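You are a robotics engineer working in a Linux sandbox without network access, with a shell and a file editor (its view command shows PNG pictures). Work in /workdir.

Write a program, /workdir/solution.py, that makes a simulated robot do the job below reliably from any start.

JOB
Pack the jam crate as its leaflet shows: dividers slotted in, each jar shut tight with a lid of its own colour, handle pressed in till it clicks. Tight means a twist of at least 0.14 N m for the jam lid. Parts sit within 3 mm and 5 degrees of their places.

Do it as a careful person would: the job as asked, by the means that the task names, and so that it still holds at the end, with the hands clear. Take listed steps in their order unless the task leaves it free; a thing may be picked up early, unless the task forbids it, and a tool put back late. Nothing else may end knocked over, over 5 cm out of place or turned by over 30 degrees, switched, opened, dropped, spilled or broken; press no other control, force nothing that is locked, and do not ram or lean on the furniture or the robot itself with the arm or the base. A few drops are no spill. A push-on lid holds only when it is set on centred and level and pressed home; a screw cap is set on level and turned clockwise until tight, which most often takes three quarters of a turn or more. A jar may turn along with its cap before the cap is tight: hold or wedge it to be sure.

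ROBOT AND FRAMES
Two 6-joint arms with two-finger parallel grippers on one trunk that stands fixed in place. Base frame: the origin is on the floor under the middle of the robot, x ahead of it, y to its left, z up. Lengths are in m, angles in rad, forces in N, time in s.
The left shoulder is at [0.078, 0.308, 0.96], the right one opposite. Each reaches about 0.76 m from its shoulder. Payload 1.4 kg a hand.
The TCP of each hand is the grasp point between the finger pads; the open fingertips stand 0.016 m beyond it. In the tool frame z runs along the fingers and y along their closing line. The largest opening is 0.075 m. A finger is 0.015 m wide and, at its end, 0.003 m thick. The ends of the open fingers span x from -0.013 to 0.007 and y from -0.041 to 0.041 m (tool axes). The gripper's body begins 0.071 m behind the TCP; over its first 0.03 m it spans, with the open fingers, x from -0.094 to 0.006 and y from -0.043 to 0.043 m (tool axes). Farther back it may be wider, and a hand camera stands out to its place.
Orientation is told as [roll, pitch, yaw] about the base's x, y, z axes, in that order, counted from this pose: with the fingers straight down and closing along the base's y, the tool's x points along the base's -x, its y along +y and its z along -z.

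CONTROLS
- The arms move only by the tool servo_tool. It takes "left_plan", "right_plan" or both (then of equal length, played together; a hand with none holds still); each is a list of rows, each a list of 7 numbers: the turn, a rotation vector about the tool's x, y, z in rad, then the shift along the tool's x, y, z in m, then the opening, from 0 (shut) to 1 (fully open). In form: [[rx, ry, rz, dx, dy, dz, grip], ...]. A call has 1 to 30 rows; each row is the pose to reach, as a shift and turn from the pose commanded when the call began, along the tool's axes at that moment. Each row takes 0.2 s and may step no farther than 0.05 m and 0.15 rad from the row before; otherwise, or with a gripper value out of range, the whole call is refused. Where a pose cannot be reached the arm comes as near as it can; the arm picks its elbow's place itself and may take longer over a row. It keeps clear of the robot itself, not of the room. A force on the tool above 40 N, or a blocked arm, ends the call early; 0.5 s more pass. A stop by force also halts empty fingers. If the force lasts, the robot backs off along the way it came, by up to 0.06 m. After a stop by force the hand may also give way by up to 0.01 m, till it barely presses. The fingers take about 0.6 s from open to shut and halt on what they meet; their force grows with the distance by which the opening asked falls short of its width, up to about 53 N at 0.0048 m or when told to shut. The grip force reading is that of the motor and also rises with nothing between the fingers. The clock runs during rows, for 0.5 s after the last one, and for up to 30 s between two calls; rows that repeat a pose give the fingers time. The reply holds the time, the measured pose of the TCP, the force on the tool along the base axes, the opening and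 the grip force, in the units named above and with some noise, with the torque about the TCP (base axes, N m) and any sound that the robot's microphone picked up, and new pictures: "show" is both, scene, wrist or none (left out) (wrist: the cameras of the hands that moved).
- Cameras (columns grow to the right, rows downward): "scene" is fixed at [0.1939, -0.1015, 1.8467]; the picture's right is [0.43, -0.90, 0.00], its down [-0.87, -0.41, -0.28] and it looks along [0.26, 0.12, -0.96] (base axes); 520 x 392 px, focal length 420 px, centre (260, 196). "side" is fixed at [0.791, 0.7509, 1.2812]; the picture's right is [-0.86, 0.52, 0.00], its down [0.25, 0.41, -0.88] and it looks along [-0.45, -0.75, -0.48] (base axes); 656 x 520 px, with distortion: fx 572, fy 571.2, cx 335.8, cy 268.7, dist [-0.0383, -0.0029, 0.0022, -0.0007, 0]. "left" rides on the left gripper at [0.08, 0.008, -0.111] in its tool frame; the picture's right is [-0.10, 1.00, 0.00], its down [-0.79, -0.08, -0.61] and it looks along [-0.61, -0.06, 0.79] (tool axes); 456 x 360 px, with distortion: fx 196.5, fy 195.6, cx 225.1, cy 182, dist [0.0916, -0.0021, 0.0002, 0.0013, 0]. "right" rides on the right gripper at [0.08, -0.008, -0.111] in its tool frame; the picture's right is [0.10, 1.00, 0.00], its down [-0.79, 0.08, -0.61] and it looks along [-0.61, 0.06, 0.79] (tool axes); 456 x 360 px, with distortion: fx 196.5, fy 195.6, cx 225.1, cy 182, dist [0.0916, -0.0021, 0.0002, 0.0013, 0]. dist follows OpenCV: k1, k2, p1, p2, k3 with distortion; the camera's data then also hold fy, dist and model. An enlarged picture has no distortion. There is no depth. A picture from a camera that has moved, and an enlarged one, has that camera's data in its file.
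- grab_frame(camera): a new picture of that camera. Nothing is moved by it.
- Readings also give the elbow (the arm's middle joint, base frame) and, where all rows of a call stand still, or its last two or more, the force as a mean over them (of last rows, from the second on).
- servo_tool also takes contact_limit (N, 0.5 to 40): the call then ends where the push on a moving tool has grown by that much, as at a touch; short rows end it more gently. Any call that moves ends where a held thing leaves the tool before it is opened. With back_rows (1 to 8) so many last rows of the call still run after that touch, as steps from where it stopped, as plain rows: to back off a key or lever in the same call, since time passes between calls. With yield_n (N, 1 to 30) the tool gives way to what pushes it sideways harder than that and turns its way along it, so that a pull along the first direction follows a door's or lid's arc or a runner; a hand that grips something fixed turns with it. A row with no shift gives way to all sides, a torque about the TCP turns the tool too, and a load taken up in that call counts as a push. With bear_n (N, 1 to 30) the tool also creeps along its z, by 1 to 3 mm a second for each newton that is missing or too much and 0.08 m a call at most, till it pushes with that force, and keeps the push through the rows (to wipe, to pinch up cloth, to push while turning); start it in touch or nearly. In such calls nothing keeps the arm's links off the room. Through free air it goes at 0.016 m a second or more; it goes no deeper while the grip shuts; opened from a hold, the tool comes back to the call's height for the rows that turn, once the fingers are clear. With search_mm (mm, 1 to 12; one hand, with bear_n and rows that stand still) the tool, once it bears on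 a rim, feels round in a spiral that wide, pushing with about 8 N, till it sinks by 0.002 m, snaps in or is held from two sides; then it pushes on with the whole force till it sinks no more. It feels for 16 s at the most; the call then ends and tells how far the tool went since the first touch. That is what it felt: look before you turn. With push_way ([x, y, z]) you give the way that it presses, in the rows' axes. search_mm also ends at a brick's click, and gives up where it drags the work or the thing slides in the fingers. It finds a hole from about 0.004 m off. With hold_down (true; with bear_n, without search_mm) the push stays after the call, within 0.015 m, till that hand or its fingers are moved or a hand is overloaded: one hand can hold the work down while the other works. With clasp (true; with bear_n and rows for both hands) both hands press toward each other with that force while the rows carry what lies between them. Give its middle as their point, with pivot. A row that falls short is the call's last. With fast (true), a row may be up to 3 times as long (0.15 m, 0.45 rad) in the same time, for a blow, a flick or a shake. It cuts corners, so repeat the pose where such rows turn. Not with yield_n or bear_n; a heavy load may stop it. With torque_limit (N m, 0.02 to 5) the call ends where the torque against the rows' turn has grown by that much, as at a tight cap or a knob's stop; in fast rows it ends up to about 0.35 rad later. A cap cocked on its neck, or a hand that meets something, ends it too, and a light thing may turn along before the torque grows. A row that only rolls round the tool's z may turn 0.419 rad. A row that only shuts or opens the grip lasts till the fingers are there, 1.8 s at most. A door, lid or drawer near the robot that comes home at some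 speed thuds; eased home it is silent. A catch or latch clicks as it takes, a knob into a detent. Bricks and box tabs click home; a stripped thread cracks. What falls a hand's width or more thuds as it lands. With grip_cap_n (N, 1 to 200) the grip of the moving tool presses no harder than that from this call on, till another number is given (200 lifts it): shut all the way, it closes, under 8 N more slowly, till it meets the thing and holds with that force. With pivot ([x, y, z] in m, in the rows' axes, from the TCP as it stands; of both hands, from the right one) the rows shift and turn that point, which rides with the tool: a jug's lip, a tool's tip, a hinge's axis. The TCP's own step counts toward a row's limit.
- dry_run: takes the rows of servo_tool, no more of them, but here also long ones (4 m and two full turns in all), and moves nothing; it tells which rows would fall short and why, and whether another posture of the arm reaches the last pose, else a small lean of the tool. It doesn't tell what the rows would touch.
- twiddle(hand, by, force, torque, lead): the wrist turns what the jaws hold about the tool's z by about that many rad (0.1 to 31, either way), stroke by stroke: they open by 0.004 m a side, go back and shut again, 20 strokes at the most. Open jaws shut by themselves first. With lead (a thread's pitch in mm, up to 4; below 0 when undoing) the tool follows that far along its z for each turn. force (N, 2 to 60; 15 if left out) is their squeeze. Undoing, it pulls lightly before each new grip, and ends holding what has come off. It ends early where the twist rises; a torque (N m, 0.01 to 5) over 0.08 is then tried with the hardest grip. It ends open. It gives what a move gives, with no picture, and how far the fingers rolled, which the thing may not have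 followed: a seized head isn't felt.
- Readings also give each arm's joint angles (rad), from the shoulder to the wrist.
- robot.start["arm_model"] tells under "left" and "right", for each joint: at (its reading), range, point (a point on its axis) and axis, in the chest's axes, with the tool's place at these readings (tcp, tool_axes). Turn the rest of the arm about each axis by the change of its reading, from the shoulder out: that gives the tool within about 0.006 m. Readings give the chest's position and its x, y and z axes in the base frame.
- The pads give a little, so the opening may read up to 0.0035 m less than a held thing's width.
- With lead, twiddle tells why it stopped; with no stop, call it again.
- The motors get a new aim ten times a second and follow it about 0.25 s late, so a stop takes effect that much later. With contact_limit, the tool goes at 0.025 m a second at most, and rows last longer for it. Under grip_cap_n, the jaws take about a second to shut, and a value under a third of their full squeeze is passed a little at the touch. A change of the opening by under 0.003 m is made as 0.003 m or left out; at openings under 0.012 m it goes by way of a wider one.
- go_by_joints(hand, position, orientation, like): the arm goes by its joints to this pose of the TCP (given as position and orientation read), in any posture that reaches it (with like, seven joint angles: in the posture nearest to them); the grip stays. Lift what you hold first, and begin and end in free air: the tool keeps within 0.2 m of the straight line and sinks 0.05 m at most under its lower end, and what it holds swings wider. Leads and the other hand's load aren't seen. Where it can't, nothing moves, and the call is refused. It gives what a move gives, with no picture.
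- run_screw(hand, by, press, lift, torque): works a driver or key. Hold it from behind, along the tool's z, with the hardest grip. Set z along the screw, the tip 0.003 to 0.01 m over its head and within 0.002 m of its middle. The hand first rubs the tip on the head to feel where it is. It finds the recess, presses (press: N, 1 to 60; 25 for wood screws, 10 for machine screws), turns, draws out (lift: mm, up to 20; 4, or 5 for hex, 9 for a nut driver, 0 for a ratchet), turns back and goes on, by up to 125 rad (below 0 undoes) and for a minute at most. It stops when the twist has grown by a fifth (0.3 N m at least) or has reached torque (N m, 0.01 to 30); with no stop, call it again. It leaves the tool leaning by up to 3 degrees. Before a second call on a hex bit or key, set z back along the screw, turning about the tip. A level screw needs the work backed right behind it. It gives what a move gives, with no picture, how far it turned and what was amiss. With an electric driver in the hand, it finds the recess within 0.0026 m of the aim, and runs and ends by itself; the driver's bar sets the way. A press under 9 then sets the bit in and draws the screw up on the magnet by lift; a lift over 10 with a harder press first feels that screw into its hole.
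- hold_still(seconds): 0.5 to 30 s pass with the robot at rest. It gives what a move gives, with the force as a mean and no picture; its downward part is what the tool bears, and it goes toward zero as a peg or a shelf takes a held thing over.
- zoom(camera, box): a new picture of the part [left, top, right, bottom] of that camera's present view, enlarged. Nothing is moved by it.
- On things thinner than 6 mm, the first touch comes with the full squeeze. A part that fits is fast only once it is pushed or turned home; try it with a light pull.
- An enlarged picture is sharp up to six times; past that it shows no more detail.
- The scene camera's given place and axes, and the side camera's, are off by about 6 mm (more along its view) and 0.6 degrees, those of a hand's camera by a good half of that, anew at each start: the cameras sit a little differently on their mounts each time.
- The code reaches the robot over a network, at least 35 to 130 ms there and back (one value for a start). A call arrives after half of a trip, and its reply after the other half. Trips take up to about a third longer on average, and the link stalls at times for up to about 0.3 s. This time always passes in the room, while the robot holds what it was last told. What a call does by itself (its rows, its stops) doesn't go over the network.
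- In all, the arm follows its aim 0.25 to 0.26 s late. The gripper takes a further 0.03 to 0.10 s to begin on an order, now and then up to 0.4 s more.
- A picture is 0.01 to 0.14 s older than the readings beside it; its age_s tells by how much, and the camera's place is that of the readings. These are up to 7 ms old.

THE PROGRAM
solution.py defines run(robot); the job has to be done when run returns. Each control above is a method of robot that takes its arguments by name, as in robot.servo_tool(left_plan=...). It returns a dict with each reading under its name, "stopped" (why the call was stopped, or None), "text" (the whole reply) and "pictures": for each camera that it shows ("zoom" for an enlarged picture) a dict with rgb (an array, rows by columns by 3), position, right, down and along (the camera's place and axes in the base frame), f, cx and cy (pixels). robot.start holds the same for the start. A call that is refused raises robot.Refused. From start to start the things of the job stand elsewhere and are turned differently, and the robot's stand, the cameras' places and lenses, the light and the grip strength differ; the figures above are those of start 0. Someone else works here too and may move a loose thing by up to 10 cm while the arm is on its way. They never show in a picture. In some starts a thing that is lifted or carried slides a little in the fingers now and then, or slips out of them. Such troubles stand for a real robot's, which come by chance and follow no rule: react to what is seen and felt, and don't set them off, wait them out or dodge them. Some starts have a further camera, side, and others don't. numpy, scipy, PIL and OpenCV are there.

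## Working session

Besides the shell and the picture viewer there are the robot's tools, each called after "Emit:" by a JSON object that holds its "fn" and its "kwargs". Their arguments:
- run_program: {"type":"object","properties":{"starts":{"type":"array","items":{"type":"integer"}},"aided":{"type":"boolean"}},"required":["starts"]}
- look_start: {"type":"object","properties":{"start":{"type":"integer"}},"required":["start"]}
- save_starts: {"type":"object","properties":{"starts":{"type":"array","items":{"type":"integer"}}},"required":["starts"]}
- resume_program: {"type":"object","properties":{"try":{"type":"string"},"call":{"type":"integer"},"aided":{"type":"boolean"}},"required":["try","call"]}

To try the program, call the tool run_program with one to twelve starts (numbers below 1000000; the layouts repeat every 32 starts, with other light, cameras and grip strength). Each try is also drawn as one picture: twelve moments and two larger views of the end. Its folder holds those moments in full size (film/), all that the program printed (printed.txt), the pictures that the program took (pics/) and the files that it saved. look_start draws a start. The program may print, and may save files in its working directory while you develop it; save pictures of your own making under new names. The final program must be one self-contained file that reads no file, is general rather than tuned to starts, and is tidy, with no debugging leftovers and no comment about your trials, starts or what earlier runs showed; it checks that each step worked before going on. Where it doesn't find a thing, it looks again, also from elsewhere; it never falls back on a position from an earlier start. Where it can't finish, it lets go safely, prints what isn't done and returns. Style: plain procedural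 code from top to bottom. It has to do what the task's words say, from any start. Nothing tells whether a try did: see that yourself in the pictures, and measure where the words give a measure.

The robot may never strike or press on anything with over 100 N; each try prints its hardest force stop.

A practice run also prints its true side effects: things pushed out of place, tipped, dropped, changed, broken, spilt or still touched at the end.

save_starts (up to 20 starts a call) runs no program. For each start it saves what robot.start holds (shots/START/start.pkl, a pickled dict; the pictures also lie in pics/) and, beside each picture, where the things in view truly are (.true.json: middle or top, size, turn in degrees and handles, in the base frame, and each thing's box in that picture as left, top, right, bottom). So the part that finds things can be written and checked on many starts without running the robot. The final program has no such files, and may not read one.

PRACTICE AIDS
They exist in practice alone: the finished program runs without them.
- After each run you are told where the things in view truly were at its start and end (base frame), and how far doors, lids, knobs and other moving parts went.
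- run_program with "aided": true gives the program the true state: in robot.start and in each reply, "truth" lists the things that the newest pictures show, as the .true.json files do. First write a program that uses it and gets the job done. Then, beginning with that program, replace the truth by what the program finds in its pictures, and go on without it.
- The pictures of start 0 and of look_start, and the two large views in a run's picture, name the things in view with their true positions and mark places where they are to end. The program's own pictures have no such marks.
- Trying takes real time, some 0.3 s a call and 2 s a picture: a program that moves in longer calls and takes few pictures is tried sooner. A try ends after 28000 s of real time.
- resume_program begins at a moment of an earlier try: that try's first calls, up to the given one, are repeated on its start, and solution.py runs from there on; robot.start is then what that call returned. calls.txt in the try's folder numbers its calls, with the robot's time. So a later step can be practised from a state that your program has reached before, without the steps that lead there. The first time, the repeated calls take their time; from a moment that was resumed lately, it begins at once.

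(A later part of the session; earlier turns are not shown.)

```bash
cd /workdir && cat build.py mont.py && ls runs/034_start224 runs/034_start224/film
```

```text
import glob,sys,re
def core(): return '\n\n\n'.join(open(f).read().strip('\n') for f in sorted(glob.glob('/workdir/src/*.py')))+'\n'
if __name__=='__main__':
    s=core()
    if sys.argv[1:]==['--final']: s=''.join(l for l in s.splitlines(True) if '#DEV' not in l)
    else:
        for f in sys.argv[1:]: s+='\n\n'+open('/workdir/dev/'+f).read()
    open('/workdir/solution.py','w').write(s); compile(s,'solution.py','exec'); print(len(s.splitlines()),'lines')
import sys, cv2, numpy as np
def mont(files, out, cols=2, scale=1.0, label=True):
    ims=[cv2.imread(f) if isinstance(f,str) else f for f in files]
    h=max(i.shape[0] for i in ims); w=max(i.shape[1] for i in ims)
    rows=(len(ims)+cols-1)//cols
    M=np.zeros((rows*h,cols*w,3),np.uint8)
    for k,i in enumerate(ims):
        r,c=divmod(k,cols); M[r*h:r*h+i.shape[0],c*w:c*w+i.shape[1]]=i
        if label and isinstance(files[k],str):
            cv2.putText(M,'/'.join(files[k].split('/')[-3:]).replace('/pics','').replace('.png',''),(c*w+2,r*h+12),0,0.4,(0,255,255),1)
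    if scale!=1: M=cv2.resize(M,None,fx=scale,fy=scale,interpolation=cv2.INTER_AREA if scale<1 else cv2.INTER_CUBIC)
    cv2.imwrite(out,M)
if __name__=='__main__':
    mont(sys.argv[4:],sys.argv[1],int(sys.argv[2]),float(sys.argv[3]))
runs/034_start224:
calls.txt
film
film.png
fit0004.jpg
fit0005.jpg
fit0006.jpg
fit0007.jpg
fit0008.jpg
fit0009.jpg
fit0010.jpg
fit0011.jpg
fit0012.jpg
fit0013.jpg
fit0014.jpg
fit0015.jpg
fit0016.jpg
fit0017.jpg
fit0020.jpg
fit0022.jpg
fit0023.jpg
fit0025.jpg
fit0027.jpg
fit0031.jpg
fit0033.jpg
fit0034.jpg
fit0036.jpg
fit0038.jpg
fit0040.jpg
fit0041.jpg
fit0042.jpg
fit0043.jpg
fit0044.jpg
fit0045.jpg
fit0046.jpg
fit0047.jpg
fit0048.jpg
fit0049.jpg
fit0050.jpg
fit0051.jpg
fit0052.jpg
fit0053.jpg
fit0057.jpg
fit0058.jpg
fit0060.jpg
fit0064.jpg
fit0068.jpg
fit0070.jpg
fit0081.jpg
fit0084.jpg
fit0085.jpg
fit0087.jpg
fit0094.jpg
fit0098.jpg
fit0100.jpg
fit0112.jpg
fit0115.jpg
fit0116.jpg
fit0118.jpg
fit0124.jpg
fit0128.jpg
fit0130.jpg
fit0141.jpg
fit0144.jpg
fit0146.jpg
fit0152.jpg
fit0164.jpg
fit0167.jpg
fit0168.jpg
fit0169.jpg
fit0171.jpg
fit0177.jpg
fit0180.jpg
fit0182.jpg
fit0183.jpg
fit0185.jpg
fit0186.jpg
fit0189.jpg
fit0190.jpg
fit0205.jpg
fit0212.jpg
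fit0213.jpg
fit0216.jpg
fit0217.jpg
fit0218.jpg
fit0220.jpg
fit0226.jpg
fit0230.jpg
fit0232.jpg
fit0233.jpg
fit0235.jpg
fit0236.jpg
fit0240.jpg
fit0241.jpg
fit0258.jpg
fit0265.jpg
fit0266.jpg
fit0269.jpg
fit0270.jpg
fit0271.jpg
fit0273.jpg
fit0277.jpg
fit0281.jpg
fit0283.jpg
fit0284.jpg
fit0286.jpg
fit0287.jpg
fit0291.jpg
fit0292.jpg
fit0309.jpg
fit0316.jpg
fit0317.jpg
fit0320.jpg
fit0321.jpg
fit0323.jpg
fit0326.jpg
fit0330.jpg
fit0332.jpg
fit0333.jpg
fit0335.jpg
fit0336.jpg
fit0339.jpg
fit0340.jpg
fit0352.jpg
fit0357.jpg
fit0358.jpg
fit0361.jpg
fit0362.jpg
fit0364.jpg
fit0369.jpg
fit0373.jpg
fit0375.jpg
fit0376.jpg
fit0378.jpg
fit0379.jpg
fit0382.jpg
fit0383.jpg
fit0390.jpg
fit0394.jpg
fit0395.jpg
fit0398.jpg
fit0399.jpg
fit0401.jpg
fit0408.jpg
fit0413.jpg
fit0415.jpg
fit0416.jpg
fit0418.jpg
fit0419.jpg
fit0423.jpg
fit0424.jpg
fit0436.jpg
fit0441.jpg
fit0442.jpg
fit0446.jpg
fit0447.jpg
fit0449.jpg
fit0453.jpg
fit0457.jpg
fit0459.jpg
fit0460.jpg
fit0462.jpg
fit0463.jpg
fit0466.jpg
fit0467.jpg
fit0476.jpg
fit0481.jpg
fit0482.jpg
fit0485.jpg
fit0486.jpg
fit0488.jpg
fit0494.jpg
fit0498.jpg
fit0500.jpg
fit0501.jpg
fit0503.jpg
fit0504.jpg
fit0508.jpg
fit0509.jpg
fit0516.jpg
fit0521.jpg
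fit0522.jpg
fit0525.jpg
fit0526.jpg
fit0528.jpg
fit0531.jpg
fit0536.jpg
fit0538.jpg
fit0539.jpg
fit0541.jpg
fit0542.jpg
fit0546.jpg
fit0547.jpg
fit0562.jpg
fit0566.jpg
fit0567.jpg
fit0572.jpg
fit0573.jpg
fit0575.jpg
fit0579.jpg
fit0583.jpg
fit0585.jpg
fit0586.jpg
fit0587.jpg
fit0589.jpg
fit0590.jpg
fit0594.jpg
fit0595.jpg
fit0623.jpg
fit0642.jpg
fit0661.jpg
fit0682.jpg
fit0683.jpg
fit0686.jpg
fit0687.jpg
fit0689.jpg
fit0693.jpg
fit0697.jpg
fit0699.jpg
fit0700.jpg
fit0701.jpg
fit0703.jpg
fit0704.jpg
fit0706.jpg
fit0707.jpg
fit0736.jpg
fit0755.jpg
fit0771.jpg
fit0791.jpg
fit0792.jpg
fit0795.jpg
fit0796.jpg
fit0798.jpg
fit0802.jpg
fit0806.jpg
fit0808.jpg
fit0809.jpg
fit0810.jpg
fit0812.jpg
fit0813.jpg
fit0816.jpg
fit0817.jpg
fit0843.jpg
fit0861.jpg
fit0877.jpg
fit0899.jpg
fit0900.jpg
fit0903.jpg
fit0904.jpg
fit0906.jpg
fit0912.jpg
fit0916.jpg
fit0918.jpg
fit0919.jpg
fit0920.jpg
fit0922.jpg
fit0923.jpg
fit0927.jpg
fit0928.jpg
fit0953.jpg
fit0973.jpg
fit0991.jpg
fit1014.jpg
fit1015.jpg
fit1018.jpg
fit1019.jpg
fit1021.jpg
fit1025.jpg
fit1028.jpg
fit1030.jpg
fit1031.jpg
fit1032.jpg
fit1034.jpg
fit1035.jpg
fit1039.jpg
fit1040.jpg
fit1062.jpg
fit1081.jpg
fit1097.jpg
fit1117.jpg
fit1118.jpg
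fit1121.jpg
fit1122.jpg
fit1124.jpg
fit1128.jpg
fit1132.jpg
fit1134.jpg
fit1135.jpg
fit1136.jpg
fit1138.jpg
fit1139.jpg
fit1143.jpg
fit1144.jpg
fit1172.jpg
fit1192.jpg
fit1209.jpg
fit1231.jpg
fit1232.jpg
fit1235.jpg
fit1236.jpg
fit1237.jpg
fit1239.jpg
fit1243.jpg
fit1247.jpg
fit1249.jpg
fit1250.jpg
fit1252.jpg
fit1253.jpg
fit1254.jpg
fit1255.jpg
fit1258.jpg
fit1259.jpg
fit1260.jpg
fit1261.jpg
fit1289.jpg
fit1290.jpg
fits.pkl
pics
printed.txt
raw0004.jpg
raw0005.jpg
raw0006.jpg
raw0007.jpg
raw0008.jpg
raw0009.jpg
raw0010.jpg
raw0011.jpg
raw0012.jpg
raw0013.jpg
raw0014.jpg
raw0015.jpg
raw0016.jpg
raw0017.jpg
raw0020.jpg
raw0022.jpg
raw0023.jpg
raw0025.jpg
raw0027.jpg
raw0031.jpg
raw0033.jpg
raw0034.jpg
raw0036.jpg
raw0038.jpg
raw0040.jpg
raw0041.jpg
raw0042.jpg
raw0043.jpg
raw0044.jpg
raw0045.jpg
raw0046.jpg
raw0047.jpg
raw0048.jpg
raw0049.jpg
raw0050.jpg
raw0051.jpg
raw0052.jpg
raw0053.jpg
raw0057.jpg
raw0058.jpg
raw0060.jpg
raw0064.jpg
raw0068.jpg
raw0070.jpg
raw0081.jpg
raw0084.jpg
raw0085.jpg
raw0087.jpg
raw0094.jpg
raw0098.jpg
raw0100.jpg
raw0112.jpg
raw0115.jpg
raw0116.jpg
raw0118.jpg
raw0124.jpg
raw0128.jpg
raw0130.jpg
raw0141.jpg
raw0144.jpg
raw0146.jpg
raw0152.jpg
raw0164.jpg
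raw0167.jpg
raw0168.jpg
raw0169.jpg
raw0171.jpg
raw0177.jpg
raw0180.jpg
raw0182.jpg
raw0183.jpg
raw0185.jpg
raw0186.jpg
raw0189.jpg
raw0190.jpg
raw0205.jpg
raw0212.jpg
raw0213.jpg
raw0216.jpg
raw0217.jpg
raw0218.jpg
raw0220.jpg
raw0226.jpg
raw0230.jpg
raw0232.jpg
raw0233.jpg
raw0235.jpg
raw0236.jpg
raw0240.jpg
raw0241.jpg
raw0258.jpg
raw0265.jpg
raw0266.jpg
raw0269.jpg
raw0270.jpg
raw0271.jpg
raw0273.jpg
raw0277.jpg
raw0281.jpg
raw0283.jpg
raw0284.jpg
raw0286.jpg
raw0287.jpg
raw0291.jpg
raw0292.jpg
raw0309.jpg
raw0316.jpg
raw0317.jpg
raw0320.jpg
raw0321.jpg
raw0323.jpg
raw0326.jpg
raw0330.jpg
raw0332.jpg
raw0333.jpg
raw0335.jpg
raw0336.jpg
raw0339.jpg
raw0340.jpg
raw0352.jpg
raw0357.jpg
raw0358.jpg
raw0361.jpg
raw0362.jpg
raw0364.jpg
raw0369.jpg
raw0373.jpg
raw0375.jpg
raw0376.jpg
raw0378.jpg
raw0379.jpg
raw0382.jpg
raw0383.jpg
raw0390.jpg
raw0394.jpg
raw0395.jpg
raw0398.jpg
raw0399.jpg
raw0401.jpg
raw0408.jpg
raw0413.jpg
raw0415.jpg
raw0416.jpg
raw0418.jpg
raw0419.jpg
raw0423.jpg
raw0424.jpg
raw0436.jpg
raw0441.jpg
raw0442.jpg
raw0446.jpg
raw0447.jpg
raw0449.jpg
raw0453.jpg
raw0457.jpg
raw0459.jpg
raw0460.jpg
raw0462.jpg
raw0463.jpg
raw0466.jpg
raw0467.jpg
raw0476.jpg
raw0481.jpg
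raw0482.jpg
raw0485.jpg
raw0486.jpg
raw0488.jpg
raw0494.jpg
raw0498.jpg
raw0500.jpg
raw0501.jpg
raw0503.jpg
raw0504.jpg
raw0508.jpg
raw0509.jpg
raw0516.jpg
raw0521.jpg
raw0522.jpg
raw0525.jpg
raw0526.jpg
raw0528.jpg
raw0531.jpg
raw0536.jpg
raw0538.jpg
raw0539.jpg
raw0541.jpg
raw0542.jpg
raw0546.jpg
raw0547.jpg
raw0562.jpg
raw0566.jpg
raw0567.jpg
raw0572.jpg
raw0573.jpg
raw0575.jpg
raw0579.jpg
raw0583.jpg
raw0585.jpg
raw0586.jpg
raw0587.jpg
raw0589.jpg
raw0590.jpg
raw0594.jpg
raw0595.jpg
raw0623.jpg
raw0642.jpg
raw0661.jpg
raw0682.jpg
raw0683.jpg
raw0686.jpg
raw0687.jpg
raw0689.jpg
raw0693.jpg
raw0697.jpg
raw0699.jpg
raw0700.jpg
raw0701.jpg
raw0703.jpg
raw0704.jpg
raw0706.jpg
raw0707.jpg
raw0736.jpg
raw0755.jpg
raw0771.jpg
raw0791.jpg
raw0792.jpg
raw0795.jpg
raw0796.jpg
raw0798.jpg
raw0802.jpg
raw0806.jpg
raw0808.jpg
raw0809.jpg
raw0810.jpg
raw0812.jpg
raw0813.jpg
raw0816.jpg
raw0817.jpg
raw0843.jpg
raw0861.jpg
raw0877.jpg
raw0899.jpg
raw0900.jpg
raw0903.jpg
raw0904.jpg
raw0906.jpg
raw0912.jpg
raw0916.jpg
raw0918.jpg
raw0919.jpg
raw0920.jpg
raw0922.jpg
raw0923.jpg
raw0927.jpg
raw0928.jpg
raw0953.jpg
raw0973.jpg
raw0991.jpg
raw1014.jpg
raw1015.jpg
raw1018.jpg
raw1019.jpg
raw1021.jpg
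raw1025.jpg
raw1028.jpg
raw1030.jpg
raw1031.jpg
raw1032.jpg
raw1034.jpg
raw1035.jpg
raw1039.jpg
raw1040.jpg
raw1062.jpg
raw1081.jpg
raw1097.jpg
raw1117.jpg
raw1118.jpg
raw1121.jpg
raw1122.jpg
raw1124.jpg
raw1128.jpg
raw1132.jpg
raw1134.jpg
raw1135.jpg
raw1136.jpg
raw1138.jpg
raw1139.jpg
raw1143.jpg
raw1144.jpg
raw1172.jpg
raw1192.jpg
raw1209.jpg
raw1231.jpg
raw1232.jpg
raw1235.jpg
raw1236.jpg
raw1237.jpg
raw1239.jpg
raw1243.jpg
raw1247.jpg
raw1249.jpg
raw1250.jpg
raw1252.jpg
raw1253.jpg
raw1254.jpg
raw1255.jpg
raw1258.jpg
raw1259.jpg
raw1260.jpg
raw1261.jpg
raw1289.jpg
raw1290.jpg
solution.py
state0054.pkl
state0081.pkl
state0112.pkl
state0141.pkl
state0164.pkl
state0213.pkl
state0266.pkl
state0317.pkl
state0358.pkl
state0395.pkl
state0442.pkl
state0482.pkl
state0522.pkl
state0567.pkl
state0683.pkl
state0792.pkl
state0900.pkl
state1015.pkl
state1118.pkl
state1232.pkl
state1291.pkl
trace.txt

runs/034_start224/film:
00_0s.png
01_43s.png
02_97s.png
03_136s.png
04_189s.png
05_292s.png
06_402s.png
07_610s.png
08_713s.png
09_833s.png
10_1026s.png
11_1160s.png
```

View /workdir/runs/034_start228/film.png

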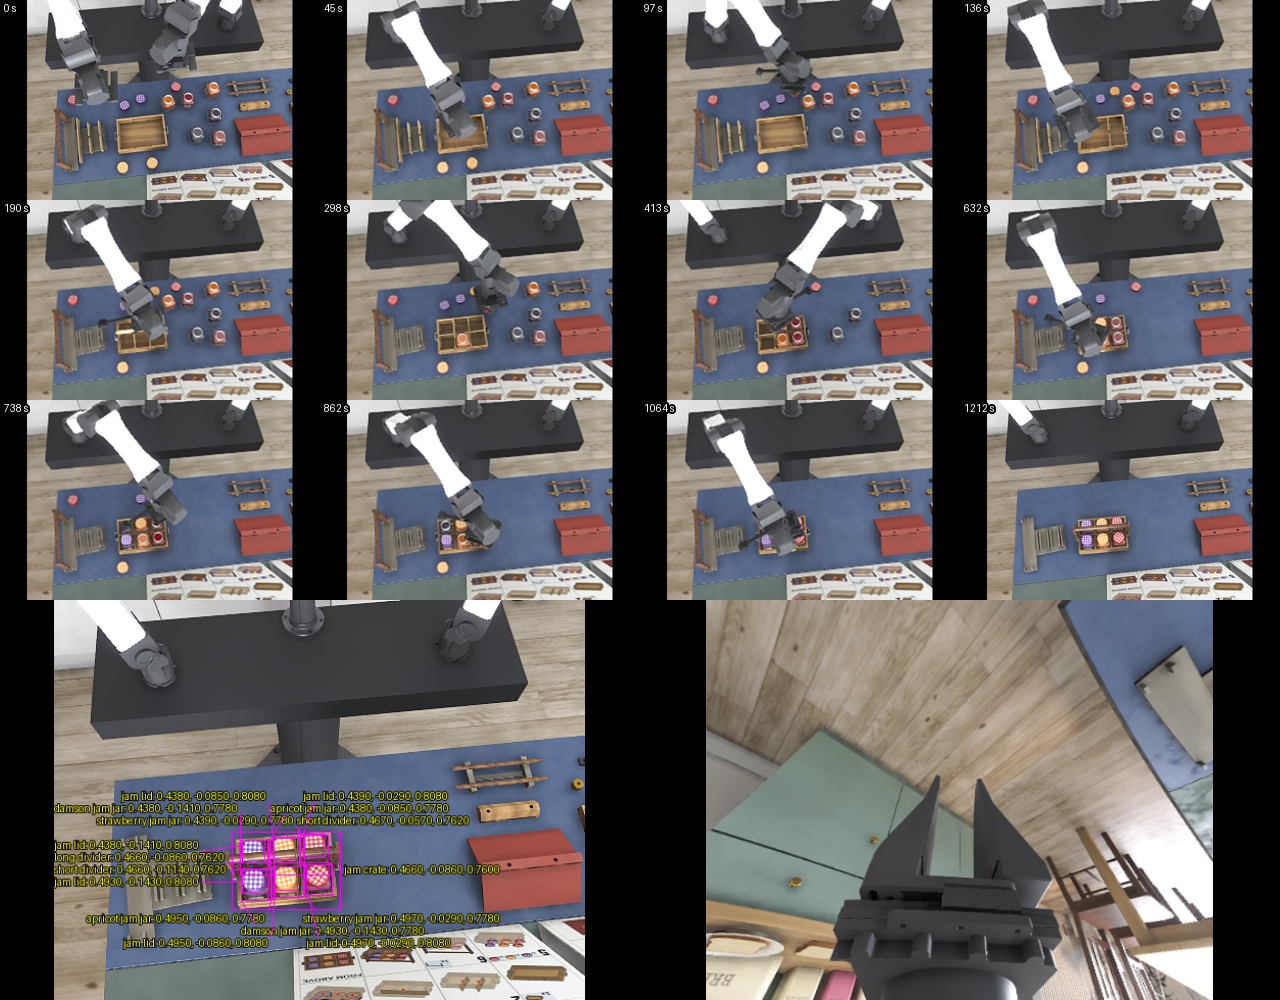

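```bash
cd /workdir && cat src/a_base.py src/b_solids.py src/c_parts.py src/d_fit.py
```

```text
"""Packs the jam crate: dividers, jars, lids and handle, in the order of the leaflet.

Every part is found by fitting the edges of its model to camera pictures. The fits feed one
Kalman filter that holds the poses of the parts, the cameras and the hands' true poses.
Lengths are in m and angles in rad, unless a name or comment says mm.
"""
import functools
import itertools

import cv2
import numpy as np
from scipy.ndimage import median_filter
from scipy.optimize import linear_sum_assignment
from scipy.spatial.transform import Rotation

MM = 0.001
DEG = np.pi / 180
TABLE_Z = 0.74
HANDS = ("left", "right")
UP = np.array([0.0, 0.0, 1.0])
FINGERS_DOWN = np.diag([-1.0, 1.0, -1.0])


# ---------------------------------------------------------------- poses

def unit(v):
    return v / np.maximum(np.linalg.norm(v, axis=-1, keepdims=True), 1e-12)


def wrap(angle, period=2 * np.pi):
    return (angle + period / 2) % period - period / 2


def turn(vector):
    return Rotation.from_rotvec(vector).as_matrix()


def pose(rotation=np.eye(3), position=(0, 0, 0)):
    matrix = np.zeros(np.broadcast_shapes(rotation.shape[:-2], np.shape(position)[:-1]) + (4, 4))
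    matrix[..., :3, :3], matrix[..., :3, 3], matrix[..., 3, 3] = rotation, position, 1
    return matrix


def shift(x=0.0, y=0.0, z=0.0):
    return pose(position=(x, y, z))


def upright(position, yaw=0.0):
    return pose(turn(yaw * UP), position)


def inverse(matrix):
    return pose(matrix[:3, :3].T, -matrix[:3, :3].T @ matrix[:3, 3])


def carry(matrix, points):
    """Points moved by a pose, or by each of many poses."""
    return points @ np.swapaxes(matrix[..., :3, :3], -1, -2) + (matrix[:3, 3] if matrix.ndim == 2 else matrix[:, None, :3, 3])


def from_twist(twist):
    return pose(turn(twist[..., :3]), twist[..., 3:])


def to_twist(matrix):
    return np.concatenate([Rotation.from_matrix(matrix[..., :3, :3]).as_rotvec(), matrix[..., :3, 3]], -1)


def adjoint(matrix):
    """Carries a small twist (turn, shift) from the frame of matrix into its parent frame."""
    rotation = matrix[:3, :3]
    return np.block([[rotation, np.zeros((3, 3))], [np.cross(matrix[:3, 3], rotation.T).T, rotation]])


def yaw_of(matrix):
    return np.arctan2(matrix[1, 0], matrix[0, 0])


def tilt_of(matrix):
    return np.arccos(np.clip(matrix[2, 2], -1, 1))


def tool_pose(position, yaw=0.0, pitch=0.0):
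    """The fingers point down, leaning by pitch toward the heading yaw; the camera trails behind."""
    return pose(turn(yaw * UP) @ turn([0, -pitch, 0]) @ FINGERS_DOWN, position)


# ---------------------------------------------------------------- models made of convex solids

def solid(rings, colour, crease=0.5, weight=1.0, opaque=True, spacing=6 * MM):
    """A convex solid lofted through rings of corners (mm), with sample points on its edges.

    An edge counts with weight where it is an outline, and with crease where both its faces show.
    """
    rings = np.array(rings, float) * MM
    ahead = np.roll(rings, -1, 1)
    middle = rings.mean((0, 1))
    along = ahead - rings
    sides = unit(np.cross(along[:-1] + along[1:], rings[1:] - rings[:-1]))
    cap = unit(np.cross(rings[0] - rings[0].mean(0), along[0]).sum(0))
    faces = np.concatenate([np.broadcast_to(cap, rings[:1].shape), sides, np.broadcast_to(cap, rings[:1].shape)])
    on_face = np.concatenate([rings[:1], rings[:-1], rings[-1:]])
    faces = faces * np.sign(((on_face - middle) * faces).sum(-1, keepdims=True))
    groups = [(rings, ahead, faces[:-1], faces[1:]), (rings[:-1], rings[1:], faces[1:-1], np.roll(faces[1:-1], 1, 1))]
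    start, end, first, second = (np.concatenate([g[k].reshape(-1, 3) for g in groups]) for k in range(4))
    counts = np.maximum(1, np.linalg.norm(end - start, axis=1) / spacing + 0.37).astype(int)
    edge = np.repeat(np.arange(len(counts)), counts)
    share = np.concatenate([(np.arange(n) + 0.5) / n for n in counts])[:, None]
    planes = np.c_[faces.reshape(-1, 3), (faces * on_face).sum(-1).ravel()]
    sharp = (first * second).sum(1)[edge] < 0.8
    return {"point": start[edge] + share * (end - start)[edge], "tangent": unit(end - start)[edge],
            "first": first[edge], "second": second[edge], "crease": crease * sharp,
            "weight": np.full(len(edge), weight), "colour": np.tile(np.log(np.add(colour, 15.0)), (len(edge), 1)),
            "planes": np.unique(planes.round(7), axis=0), "corners": rings.reshape(-1, 3), "opaque": opaque}


def moved(solids, matrix):
    """Copies of solids at another pose."""
    copies = []
    for part in solids:
        copy = dict(part, point=carry(matrix, part["point"]), corners=carry(matrix, part["corners"]))
        copy.update({key: part[key] @ matrix[:3, :3].T for key in ("tangent", "first", "second")})
        normals = part["planes"][:, :3] @ matrix[:3, :3].T
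        copies.append(dict(copy, planes=np.c_[normals, part["planes"][:, 3] + normals @ matrix[:3, 3]]))
    return copies


def depth_outside(part, points):
    """How far points lie outside a solid (below zero inside it)."""
    return (part["planes"][:, :3] @ points.T - part["planes"][:, 3:]).max(0)


def assemble(solids):
    """Joins solids to a model, leaving out the edges that are buried or lie in flush joints."""
    keys = ("point", "tangent", "first", "second", "crease", "weight", "colour")
    model = {key: np.concatenate([part[key] for part in solids]) for key in keys}
    first, second = model["first"], model["second"]
    owner = np.repeat(np.arange(len(solids)), [len(part["point"]) for part in solids])

    def filled(offset):
        probe = model["point"] + 0.1 * MM * offset
        return np.any([(depth_outside(part, probe) < 0) & (owner != k) & part["opaque"]
                       for k, part in enumerate(solids)], axis=0)

    past_first, past_second = (filled(unit(a - b * (a * b).sum(1, keepdims=True)) - 0.3 * b)
                               for a, b in ((second, first), (first, second)))
    beyond = filled(first + second)
    keep = (past_first == beyond) & ~past_second | (past_second == beyond) & ~past_first
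    model["hollow"] = beyond
    model = {key: value[keep] for key, value in model.items()}
    model["solids"] = solids
    model["corners"] = np.concatenate([part["corners"] for part in solids])
    return model


def slab(outline, axis, low, high, colour, **look):
    """A flat outline drawn out along an axis from low to high."""
    return solid([np.insert(np.array(outline, float), axis, level, axis=1) for level in (low, high)], colour, **look)


def block(xs, ys, zs, colour, **look):
    return slab([(xs[0], ys[0]), (xs[1], ys[0]), (xs[1], ys[1]), (xs[0], ys[1])], 2, *zs, colour, **look)


def circle(radius, count=40):
    angles = np.arange(count) * 2 * np.pi / count
    return radius * np.c_[np.cos(angles), np.sin(angles)]


def rounded_square(half, radius):
    angles = (np.arange(4)[:, None] + np.linspace(0, 1, 4)).ravel() * np.pi / 2
    centres = np.repeat([(1, 1), (-1, 1), (-1, -1), (1, -1)], 4, axis=0) * (half - radius)
    return centres + radius * np.c_[np.cos(angles), np.sin(angles)]


def stack(levels, colour, **look):
    """A solid through (outline, height) levels."""
    return solid([np.insert(outline, 2, height, axis=1) for outline, height in levels], colour, **look)


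def patch(outline, height, colour, **look):
    """A level patch of colour: so thin and so undercut that its whole border is an outline."""
    return stack([(outline * 0.01, height - 0.02), (outline, height)], colour, **look)


def ray_span(part, origins, directions):
    """Where rays enter and leave a solid; they miss it where the first exceeds the second."""
    normals, offsets = part["planes"][:, :3], part["planes"][:, 3]
    rate = directions @ normals.T
    reach = (offsets - origins @ normals.T) / np.where(np.abs(rate) < 1e-12, 1e-12, rate)
    return np.where(rate < 0, reach, -np.inf).max(-1), np.where(rate >= 0, reach, np.inf).min(-1)


# ---------------------------------------------------------------- the parts (models in mm, origin under the middle)

MAT, PINE, BIRCH, WALNUT = (85, 105, 145), (205, 160, 100), (215, 190, 130), (130, 80, 55)
GREY, STEEL, WHITE, BLACK = (125, 120, 100), (200, 200, 200), (240, 240, 240), (25, 25, 27)
JAMS = {"red": (170, 45, 50), "orange": (215, 125, 50), "purple": (75, 55, 75)}
CLOTHS = {"red": (190, 70, 75), "orange": (220, 150, 70), "purple": (125, 85, 160)}
FLOOR_Z, WALL_Z, SOCKET_Z = 4.7 * MM, 40 * MM, 33.8 * MM
DIVIDER_HEIGHT, JAR_HEIGHT, LID_HEIGHT, BAR_Z = 34 * MM, 66 * MM, 14 * MM, 108.2 * MM
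RACK_PLACES = {"short divider 1": shift(0, 80 * MM, 6 * MM), "short divider 2": shift(0, 40 * MM, 6 * MM),
               "long divider": shift(0, 0, 6 * MM), "handle": shift(0, -46 * MM, 6 * MM)}

JARS, LIDS = ([f"{kind} {colour} {number}" for colour in JAMS for number in (1, 2)] for kind in ("jar", "lid"))
TIPPED = {name: name.replace("jar", "tipped") for name in JARS}


def kind_of(name):
    """Names start with the kind of part; those of jars and lids go on with their colour."""
    return name.split()[0]


def colour_of(name):
    return name.split()[1]


def crate_solids():
    solids = [block((-90.6, 90.6), (-62.5, 62.5), (0, 4), PINE)]
    steel = {"colour": STEEL, "crease": 0.3, "weight": 0.5}
    for s in (1, -1):
        solids += [block((-90.6, 90.6), (s * 57.4, s * 62.5), (4, 40), PINE),
                   block((s * 85.6, s * 90.6), (-57.4, 57.4), (4, 40), PINE),
                   block((s * 98.1, s * 100.6), (-13, 13), (12, 33.8), **steel)]
        solids += [block(xs, (s * 55.4, s * 57.4), (4, 40), PINE)
                   for xs in ((-85.6, -30.85), (-26.15, 26.15), (30.85, 85.6))]
        for t in (1, -1):
            solids += [block((s * 83.6, s * 85.6), (t * 2.35, t * 55.4), (4, 40), PINE),
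                       block((s * 90.6, s * 98.1), (t * 10.5, t * 13), (12, 33.8), **steel)]
    return solids


def short_divider_solids():
    wing = np.array([(2.45, 0), (53.95, 0), (56.7, 2.75), (56.7, 34), (3.95, 34), (2.45, 31)])
    return [slab(wing * (s, 1), 1, -2, 2, BIRCH) for s in (1, -1)] + [block((-2.45, 2.45), (-2, 2), (0, 16.5), BIRCH)]


def long_divider_solids():
    wing = np.array([(30.95, 0), (82.25, 0), (85, 2.75), (85, 34), (30.95, 34)])
    solids = [block((-26.05, 26.05), (-2, 2), (0, 34), BIRCH)]
    for s in (1, -1):
        solids += [slab(wing * (s, 1), 1, -2, 2, BIRCH), block((s * 26.05, s * 30.95), (-2, 2), (17.5, 34), BIRCH)]
    return solids


def handle_solids():
    legs = [block((s * 91.6, s * 97.1), (-9.8, 9.8), (0, 120), WALNUT) for s in (1, -1)]
    return legs + [slab(circle(6.9, 24) + (0, BAR_Z / MM), 0, -91.6, 91.6, WALNUT)]


def rack_solids():
    solids = [block((-49.8, 49.8), (-16, 96), (0, 6), GREY), block((-104, 104), (-61.6, -16), (0, 6), GREY)]
    for s in (1, -1):
        solids += [block((-34.8, 34.8), (y + s * 2.3, y + s * 8.3), (6, 16), GREY) for y in (0, 40, 80)]
        solids += [block((x - 5.8, x + 5.8), (s * 10.3 - 46, s * 15.6 - 46), (6, 16.5), GREY) for x in (-94.35, 94.35)]
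    return solids


def jar_solids(colour):
    jam, filling, glass = np.array(JAMS[colour]), rounded_square(22.85, 8.5), rounded_square(24.9, 8.9)
    return [stack([(filling * 0.995, 5.8), (filling * 0.995, 45.9)], 0.8 * jam + 0.1 * np.array(MAT), crease=0, weight=0.5),
            patch(filling, 46.2, 1.15 * jam + 15, spacing=3 * MM),
            stack([(glass, 2), (glass, 42)], MAT, crease=0, weight=0.3, opaque=False),
            stack([(glass, 0), (glass, 48), (0.75 * glass, 52)], MAT, crease=0, weight=0, opaque=False),
            stack([(circle(16.9), 52), (circle(16.9), 65.7)], (150, 150, 150), crease=0, weight=0),
            patch(circle(17), 66, WHITE), patch(circle(15.1), 66.2, 0.5 * jam + 40)]


def leaning(angle):
    """The pose of a jar that is tilted toward +x over the edge of its bottom."""
    return pose(turn([0, angle, 0]), 24.9 * MM * np.sin(angle) * UP)


LYING = shift(x=-30 * MM) @ leaning(90 * DEG)


def tipped_solids(colour):
    """A jar that lies on its side with its mouth toward +x."""
    jam, _, glass, body = jar_solids(colour)[:4]
    neck = stack([(circle(16.9), 45), (circle(16.9), 66)], STEEL, crease=0, spacing=3 * MM)
    return moved([jam, glass, body, neck], LYING)


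def lid_solids(colour):
    cloth = np.array(CLOTHS[colour])
    return [stack([(circle(19.85), 0.3), (circle(19.85), 13.2)], 0.7 * cloth ** 2 / cloth.max(), crease=0),
            patch(circle(19.35), 14, 0.7 * cloth + 70, weight=0.7)]


def finger_solids(opening):
    """Both fingers in the tool's frame, their pads that far (m) apart."""
    sections = ((16, 3.1, -7.3, 5.1, 0.45), (-12.1, 7.7, -26.1, 5.8, 0), (-32, 15.9, -44, 6, 0), (-55, 25.4, -94, 6, 0))
    rings = np.array([[(front, inner, z), (front, outer, z), (back, 3, z), (back, inner, z)]
                      for z, outer, back, front, inner in sections]) + (0, opening / MM / 2, 0)
    return [solid(rings[k:k + 2] * (1, s, 1), BLACK, crease=0, weight=weight, spacing=2 * MM)
            for s in (1, -1) for k, weight in enumerate((1, 1, 0))]


def solids_of(name):
    kind = kind_of(name)
    if kind in ("jar", "tipped", "lid"):
        return {"jar": jar_solids, "tipped": tipped_solids, "lid": lid_solids}[kind](colour_of(name))
    return {"crate": crate_solids, "rack": rack_solids, "handle": handle_solids,
            "short": short_divider_solids, "long": long_divider_solids}[kind]()
# ---------------------------------------------------------------- fitting a model's edges to a picture

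def project(view, points):
    """Pixel places of points given in the camera's frame."""
    return points[..., :2] / np.maximum(points[..., 2:], 1e-4) * view["f"] + view["centre"]


def sample(image, places):
    places = places.astype(np.float32)
    return cv2.remap(image, places[..., 0], places[..., 1], cv2.INTER_LINEAR, borderMode=cv2.BORDER_REPLICATE)


def visible_edges(view, model, placed, others):
    """The edge points of a model that show, each with the change of colour expected across it.

    placed is the model's pose in the camera's frame, others lists (model, pose) of the things around.
    """
    eye = inverse(placed)[:3, 3]
    ray = model["point"] - eye
    front, back = (ray * model["first"]).sum(1) < 0, (ray * model["second"]).sum(1) < 0
    outline = (front != back) & ~model["hollow"]
    weight = np.where(outline, model["weight"], model["crease"]) * (front | back)
    points = carry(placed, model["point"])
    places = project(view, points)
    inside = ((places > 4) & (places < np.array(view["image"].shape[1::-1]) - 5)).all(1)
    centres, radii = view["arms"][:, None, :3], view["arms"][:, 3:]
    behind_arms = (np.linalg.norm(np.cross(centres, unit(points)), axis=2) < radii + 4 * MM).any(0)
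    index = np.flatnonzero((weight > 0) & inside & ~behind_arms & (points[:, 2] > 0.02))
    outward = unit(model["first"] + model["second"])[index]
    behind = np.tile(np.log(np.add(MAT, 15.0)), (len(index), 1))
    nearest = np.full(len(index), np.inf)
    seen = np.ones(len(index), bool)
    probe = carry(placed, model["point"][index] + 0.3 * MM * outward)
    for thing, where in [(model, placed)] + others:
        to_thing = inverse(where)
        for part in thing["solids"]:
            box = project(view, carry(where, part["corners"]))
            near = np.flatnonzero(((places[index] > box.min(0) - 6) & (places[index] < box.max(0) + 6)).all(1))
            if not part["opaque"] or not len(near):
                continue
            for offset in [0.0] if thing is model else [0.0, 1.5 * MM, -1.5 * MM]:
                rays = (probe[near] + offset * outward[near] @ placed[:3, :3].T) @ where[:3, :3]
                enter, leave = ray_span(part, to_thing[:3, 3], rays)
                hit = (enter < leave) & (leave > 0)
                seen[near] &= ~(hit & (enter < (0.993 if thing is model else 0.97)))
                closer = near[hit & (enter < nearest[near]) & (offset == 0)]
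                nearest[closer], behind[closer] = enter[np.searchsorted(near, closer)], part["colour"][0]
    contrast = (behind - model["colour"][index]) * outline[index, None]
    contrast = contrast - 0.7 * contrast.mean(1, keepdims=True)
    signed = np.linalg.norm(contrast, axis=1) > 0.2
    weight = np.where(signed, weight[index], np.minimum(weight[index], 0.5))
    return index[seen], (unit(contrast) * signed[:, None])[seen], weight[seen]


def edge_candidates(view, places, normals, cues, reach):
    """Offsets (px) and strengths of the likeliest picture edges along each normal."""
    steps = np.arange(-reach - 2, reach + 3)
    line = places[:, None] + steps[:, None] * normals[:, None]
    sideways = 1.5 * normals[:, None, ::-1] * [-1, 1]
    strips = [sample(view["image"], line + k * sideways) for k in (-1, 0, 1)]
    profile = sum(strips) / 3
    slope = np.linalg.norm(profile[:, 2:] - profile[:, :-2], axis=2)
    before, here, after = slope[:, :-2], slope[:, 1:-1], slope[:, 2:]
    askew = np.linalg.norm(strips[2] - strips[0], axis=2)[:, 2:-2]
    jump = np.log((profile[:, 4:] + 15) / (profile[:, :-4] + 15))
    strength = np.where(cues.any(1)[:, None], (jump * cues[:, None]).sum(2) / 0.16, np.linalg.norm(jump, axis=2) / 0.25)
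    strength = np.tanh(strength - 0.2) * ((here >= before) & (here > after) & (here > askew) & (here > 4))
    offsets = steps[2:-2] + 0.5 * (before - after) / np.minimum(before - 2 * here + after, -1e-6)
    best = np.argsort(-strength, axis=1)[:, :3 + reach // 8]
    return np.take_along_axis(offsets, best, 1), np.take_along_axis(strength, best, 1).clip(0)


def edge_equations(view, model, placed, index):
    """Pixel places and outward normals of edge points, and how a twist of the model moves them."""
    points = model["point"][index]
    seen = carry(placed, points)
    places = project(view, seen)
    tangent = unit(project(view, carry(placed, points + 1e-4 * model["tangent"][index])) - places)
    normals = tangent[:, ::-1] * [-1, 1]
    pull = np.c_[normals, -(normals * seen[:, :2]).sum(1) / seen[:, 2]] * view["f"] / seen[:, 2:] @ placed[:3, :3]
    sign = np.where((pull * (model["first"] + model["second"])[index]).sum(1) < 0, -1.0, 1.0)[:, None]
    return places, normals * sign, np.c_[np.cross(points, pull), pull] * sign


def best_match(rows, offsets, strengths, trust, starts, widths, origin):
    """Robust least squares from many starts at once; origin is where the prior is centred."""
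    states = starts
    for width in widths:
        error = offsets - (states @ rows.T)[..., None]
        match = strengths * np.exp(-0.5 * (error / width) ** 2)
        chosen = match.argmax(2)[..., None]
        weights = np.take_along_axis(match, chosen, 2)[..., 0] * trust
        error = np.take_along_axis(error, chosen, 2)[..., 0]
        scores = weights.sum(1) - 0.5 * ((states - origin) ** 2).sum(1)
        weighted = rows.T * (weights / max(1.0, width / 2) ** 2)[:, None]
        information = weighted @ rows
        states = states + np.linalg.solve(information + np.eye(6), weighted @ error[..., None] - (states - origin)[..., None])[..., 0]
    best = scores.argmax()
    return states[best], information[best], weights[best]


def fit_model(view, model, placed, covariance, others):
    """Fits a model whose pose in the camera's frame is known up to a twist of that covariance.

    Returns the twist found, its information matrix and the share of the edges that agree with it.
    """
    values, vectors = np.linalg.eigh(covariance)
    basis = vectors * np.sqrt(values.clip(1e-12))
    random = np.random.default_rng(0)
    state = np.zeros(6)
    for spread in (1.0, 0.4, 0.1, 0.0):
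        now = placed @ from_twist(basis @ state)
        index, cues, weight = visible_edges(view, model, now, others)
        if len(index) < 8:
            return np.zeros(6), np.zeros((6, 6)), 0.0
        places, normals, rows = edge_equations(view, model, now, index)
        rows = rows @ basis
        doubt = spread * np.percentile(np.linalg.norm(rows, axis=1), 80)
        offsets, strengths = edge_candidates(view, places, normals, cues, int(min(4 + 3 * doubt, 70)))
        fine = max(1.0, 0.25 * MM * view["f"] / np.median(carry(now, model["point"][index])[:, 2]))
        starts = random.normal(size=(int(min(1 + 25 * doubt, 160)), 6)) * spread
        starts[0] = 0
        widths = np.geomspace(max(fine, doubt / 2.5), fine * (1 + spread), 9)
        trust = weight / fine ** 2 * min(0.5, 50 / weight.sum())
        step, information, agreed = best_match(rows, offsets, strengths, trust, starts, widths, -state)
        state = state + step
    to_state = np.linalg.inv(basis)
    return basis @ state, to_state.T @ information @ to_state, agreed.sum() / trust.sum()
```

```bash
cd /workdir && cat src/e_arm.py src/f_filter.py
```

```text
# ---------------------------------------------------------------- the arms' kinematics

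ARM_FOOT = {"left": shift(0.06, 0.3, 0.96), "right": shift(0.06, -0.3, 0.96)}
JOINT_POINTS = np.array([[0, 0, 0], [0.02, 0, 0], [0.02, 0, 0.264], [0.265, 0, 0.324], [0.265, 0, 0.25], [0.265, 0, 0.25]])
JOINT_AXES = np.eye(3)[[2, 1, 1, 1, 0, 2]]
WRIST_TO_TCP = np.array([0.044, 0, 0.1663])
PAD = np.array([-1, 0, 9]) * MM
HAND_BALLS = np.array([(x, y, -78, 11) for x in (-83, -64, -44, -24, -5) for y in (-26, 0, 26)]
                      + [(x, y, z, 4) for x in range(-90, 3, 7) for y in (-39, 39) for z in (-75, -82)]
                      + [(-44, 0, -105, 32), (-80, 0, -100, 16), (-44, 0, -140, 36), (-44, 0, -175, 45), (-44, 0, -215, 45),
                         (5, 0, -120, 12), (28, 0, -120, 12), (50, 0, -120, 12), (85, 0, -118, 22)]) * MM
FOREARM_END = np.array([-44, 0, -250]) * MM
JOINT_LOW = np.array([-2.5, -1.54, -1.33, -3.1, -1.53, -2.06])
JOINT_HIGH = np.array([2.5, 2.06, 1.48, -0.035, 1.53, 2.06])
BACKLASH = np.array([0.137, 0, 0, 0, 0.07, 0]) * DEG  # either way; gravity takes it up in the other joints


def arm_pose(joints):
    """The tool's pose over the arm's foot, for one set of joint angles or many."""
    frame = np.eye(4)
    for angle, point, axis in zip(joints.T, JOINT_POINTS, JOINT_AXES):
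        rotation = turn(np.multiply.outer(angle, axis))
        frame = frame @ pose(rotation, point - rotation @ point)
    return frame @ pose(FINGERS_DOWN, JOINT_POINTS[5] + FINGERS_DOWN @ WRIST_TO_TCP)


def arm_jacobian(joints):
    """The tool's pose, and the twist that each joint gives it."""
    tools = arm_pose(joints + 1e-5 * np.eye(7, 6, -1))
    return tools[0], to_twist(inverse(tools[0]) @ tools[1:]).T / 1e-5


def arm_joints(tools):
    """Joint angles for one tool pose or many; out of reach, the elbow's angle passes its limit."""
    wrist = tools[..., :3, 3] - tools[..., :3, :3] @ WRIST_TO_TCP
    swing = np.arctan2(wrist[..., 1], wrist[..., 0])
    local = np.swapaxes(turn(swing[..., None] * UP), -1, -2) @ tools[..., :3, :3] @ FINGERS_DOWN
    lean = np.arctan2(local[..., 0, 2], local[..., 2, 2])
    roll = -np.arcsin(local[..., 1, 2].clip(-1, 1))
    spin = np.arctan2(local[..., 1, 0], local[..., 1, 1])
    upper, fore, drop = np.linalg.norm(np.diff(JOINT_POINTS[1:5], axis=0), axis=1)
    out = np.hypot(wrist[..., 0], wrist[..., 1]) + drop * np.sin(lean) - JOINT_POINTS[1, 0]
    high = wrist[..., 2] + drop * np.cos(lean)
    cosine = (out ** 2 + high ** 2 - upper ** 2 - fore ** 2) / (2 * upper * fore)
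    bend = np.arccos(cosine.clip(-1, 1)) - np.maximum(cosine - 1, 0)
    shoulder = np.arctan2(out, high) - np.arctan2(fore * np.sin(bend), upper + fore * np.cos(bend))
    elbow = bend - np.arctan2(*(JOINT_POINTS[3] - JOINT_POINTS[2])[::2])
    return np.stack([swing, shoulder, elbow, lean - shoulder - elbow, roll, spin], -1)
# ---------------------------------------------------------------- what is known: a tree of frames under one Kalman filter

frames = {}
models = {}
readings = {}
notes = {}
covariance = np.zeros((6 * 34, 6 * 34))
HAND_DRIFT = np.array([0.4 * DEG, 0.5 * DEG, 0.3 * DEG, 2 * MM, 2 * MM, 2 * MM])


def spread(tilt, yaw, level, height):
    """Standard deviations of a pose, from degrees and mm."""
    return np.array([tilt * DEG, tilt * DEG, yaw * DEG, level * MM, level * MM, height * MM])


def locate(name):
    """A frame's pose in the base frame, and the twist that each of the filter's states gives it."""
    if name is None:
        return np.eye(4), np.zeros((6, len(covariance)))
    frame = frames[name]
    above, effect = locate(frame["parent"])
    local, own = arm_jacobian(frame["read"] + frame["offsets"]) if "offsets" in frame else (frame["pose"], np.eye(6))
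    effect = adjoint(inverse(local)) @ effect
    effect[:, frame["slot"]] = own
    return above @ local, effect


def relative(name, base):
    (matrix, effect), (base_matrix, base_effect) = locate(name), locate(base)
    matrix = inverse(base_matrix) @ matrix
    return matrix, effect - adjoint(inverse(matrix)) @ base_effect


def place(name, base=None):
    return relative(name, base)[0]


def loosen(name, doubt):
    """Lets a frame have moved by about this twist: along the base axes or, for a held part, the tool's axes at its pads."""
    slot, parent = frames[name]["slot"], frames[name]["parent"]
    axes = np.kron(np.eye(2), place(name)[:3, :3].T)
    if parent in HANDS and name in models:
        axes = adjoint(place(parent, name) @ shift(*PAD))
    covariance[slot, slot] += axes * doubt ** 2 @ axes.T


def set_frame(name, parent, local, doubt):
    """Starts the estimate of a frame afresh."""
    frame = frames.setdefault(name, {"slot": slice(6 * len(frames), 6 * len(frames) + 6)})
    frame.update(parent=parent, pose=local)
    covariance[frame["slot"]] = covariance[:, frame["slot"]] = 0
    loosen(name, doubt)


def attach(name, parent):
    """From now on the frame rides with another parent."""
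    local, effect = relative(name, parent)
    frames[name].update(parent=parent, pose=local)
    covariance[frames[name]["slot"]] = effect @ covariance
    covariance[:, frames[name]["slot"]] = covariance @ effect.T


def lay_down(name, parent, local, doubt):
    """A frame comes to rest on a level support: only the errors of its level place and its yaw carry over."""
    attach(name, parent)
    frames[name]["pose"] = local
    slot, axes = frames[name]["slot"], np.kron(np.eye(2), place(name)[:3, :3].T)
    level = axes * (0, 0, 1, 1, 1, 0) @ axes.T
    covariance[slot] = level @ covariance[slot]
    covariance[:, slot] = covariance[:, slot] @ level.T
    loosen(name, doubt)


def correct(effect, information, pull, final=True):
    """Takes in a measured twist, given as its information matrix and that matrix times the twist."""
    shared = covariance @ effect.T
    gain = shared @ np.linalg.inv(np.eye(len(effect)) + information @ effect @ shared)
    change = gain @ pull
    for frame in frames.values():
        if "offsets" in frame:
            frame["offsets"] = frame["offsets"] + change[frame["slot"]]
        else:
            frame["pose"] = frame["pose"] @ from_twist(change[frame["slot"]])
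    if final:
        covariance[:] -= gain @ information @ shared.T
        covariance[:] = (covariance + covariance.T) / 2


def on_table():
    return [name for name in models if frames[name]["parent"] is None]


def riding_on(parent):
    return [name for name in models if frames[name]["parent"] == parent]


def root_of(name):
    """The thing on the table that a part stands in, or the part itself."""
    return name if frames[name]["parent"] is None else root_of(frames[name]["parent"])


def note_tool(hand, tool):
    """Takes in a tool pose as the motors read it; the links trail them, and the hand's own error changes on the way."""
    arm, frame = frames[hand + " joints"], frames[hand]
    joints = arm_joints(inverse(ARM_FOOT[hand]) @ tool)
    kept = np.exp(-0.5 * np.linalg.norm(joints - arm["read"]))
    trail = np.clip(arm["trail"] + arm["read"] - joints, -BACKLASH, BACKLASH)
    arm.update(read=joints, offsets=arm["offsets"] + trail - arm["trail"], trail=trail)
    frame["pose"] = from_twist(kept * to_twist(frame["pose"]))
    covariance[frame["slot"]] *= kept
    covariance[:, frame["slot"]] *= kept
    covariance[frame["slot"], frame["slot"]] += np.diag((1 - kept ** 2) * HAND_DRIFT ** 2)


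def read_tool(reply, hand):
    rotation = Rotation.from_euler("xyz", reply[hand + "_orientation"]).as_matrix()
    return pose(rotation @ FINGERS_DOWN, reply[hand + "_position"])


def note(reply):
    """Takes in the readings of a move and hands the reply on."""
    readings.update(reply)
    for hand in HANDS:
        note_tool(hand, read_tool(reply, hand))
    return reply


def camera_pose(picture):
    left, _, right = np.linalg.svd(np.transpose([picture[axis] for axis in ("right", "down", "along")]))
    return pose(left @ right, picture["position"])


def set_up_frames(start):
    for table in (frames, models, readings, notes):
        table.clear()
    readings.update(start)
    notes.update({hand + " opening": start[hand + "_grip_width"] for hand in HANDS})
    notes.update(racked=list(RACK_PLACES), slotted={}, done=[], moved=[], calibrated=False, labels={}, turned={},
                 tints={}, failed={hand: [] for hand in HANDS}, purple_end=np.array([1, -1, 0]))
    for camera, picture in start["pictures"].items():
        if camera in HANDS:
            tool = read_tool(start, camera)
            mount = inverse(tool) @ camera_pose(picture)
            set_frame(camera + " foot", None, ARM_FOOT[camera], spread(1.5, 1.5, 6, 6))
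            set_frame(camera + " joints", camera + " foot", np.eye(4), np.full(6, 2.5 * DEG))
            frames[camera + " joints"].update(read=arm_joints(inverse(ARM_FOOT[camera]) @ tool), offsets=np.zeros(6),
                                              trail=np.zeros(6))
            set_frame(camera, camera + " joints", np.eye(4), HAND_DRIFT)
            set_frame(camera + " camera", camera, mount, spread(0.3, 0.3, 3, 3))
            frames[camera + " camera"].update(mount=mount, lens=picture)
        else:
            set_frame(camera + " camera", None, camera_pose(picture), spread(0.6, 0.6, 6, 12))
            frames[camera + " camera"].update(lens=picture)
```

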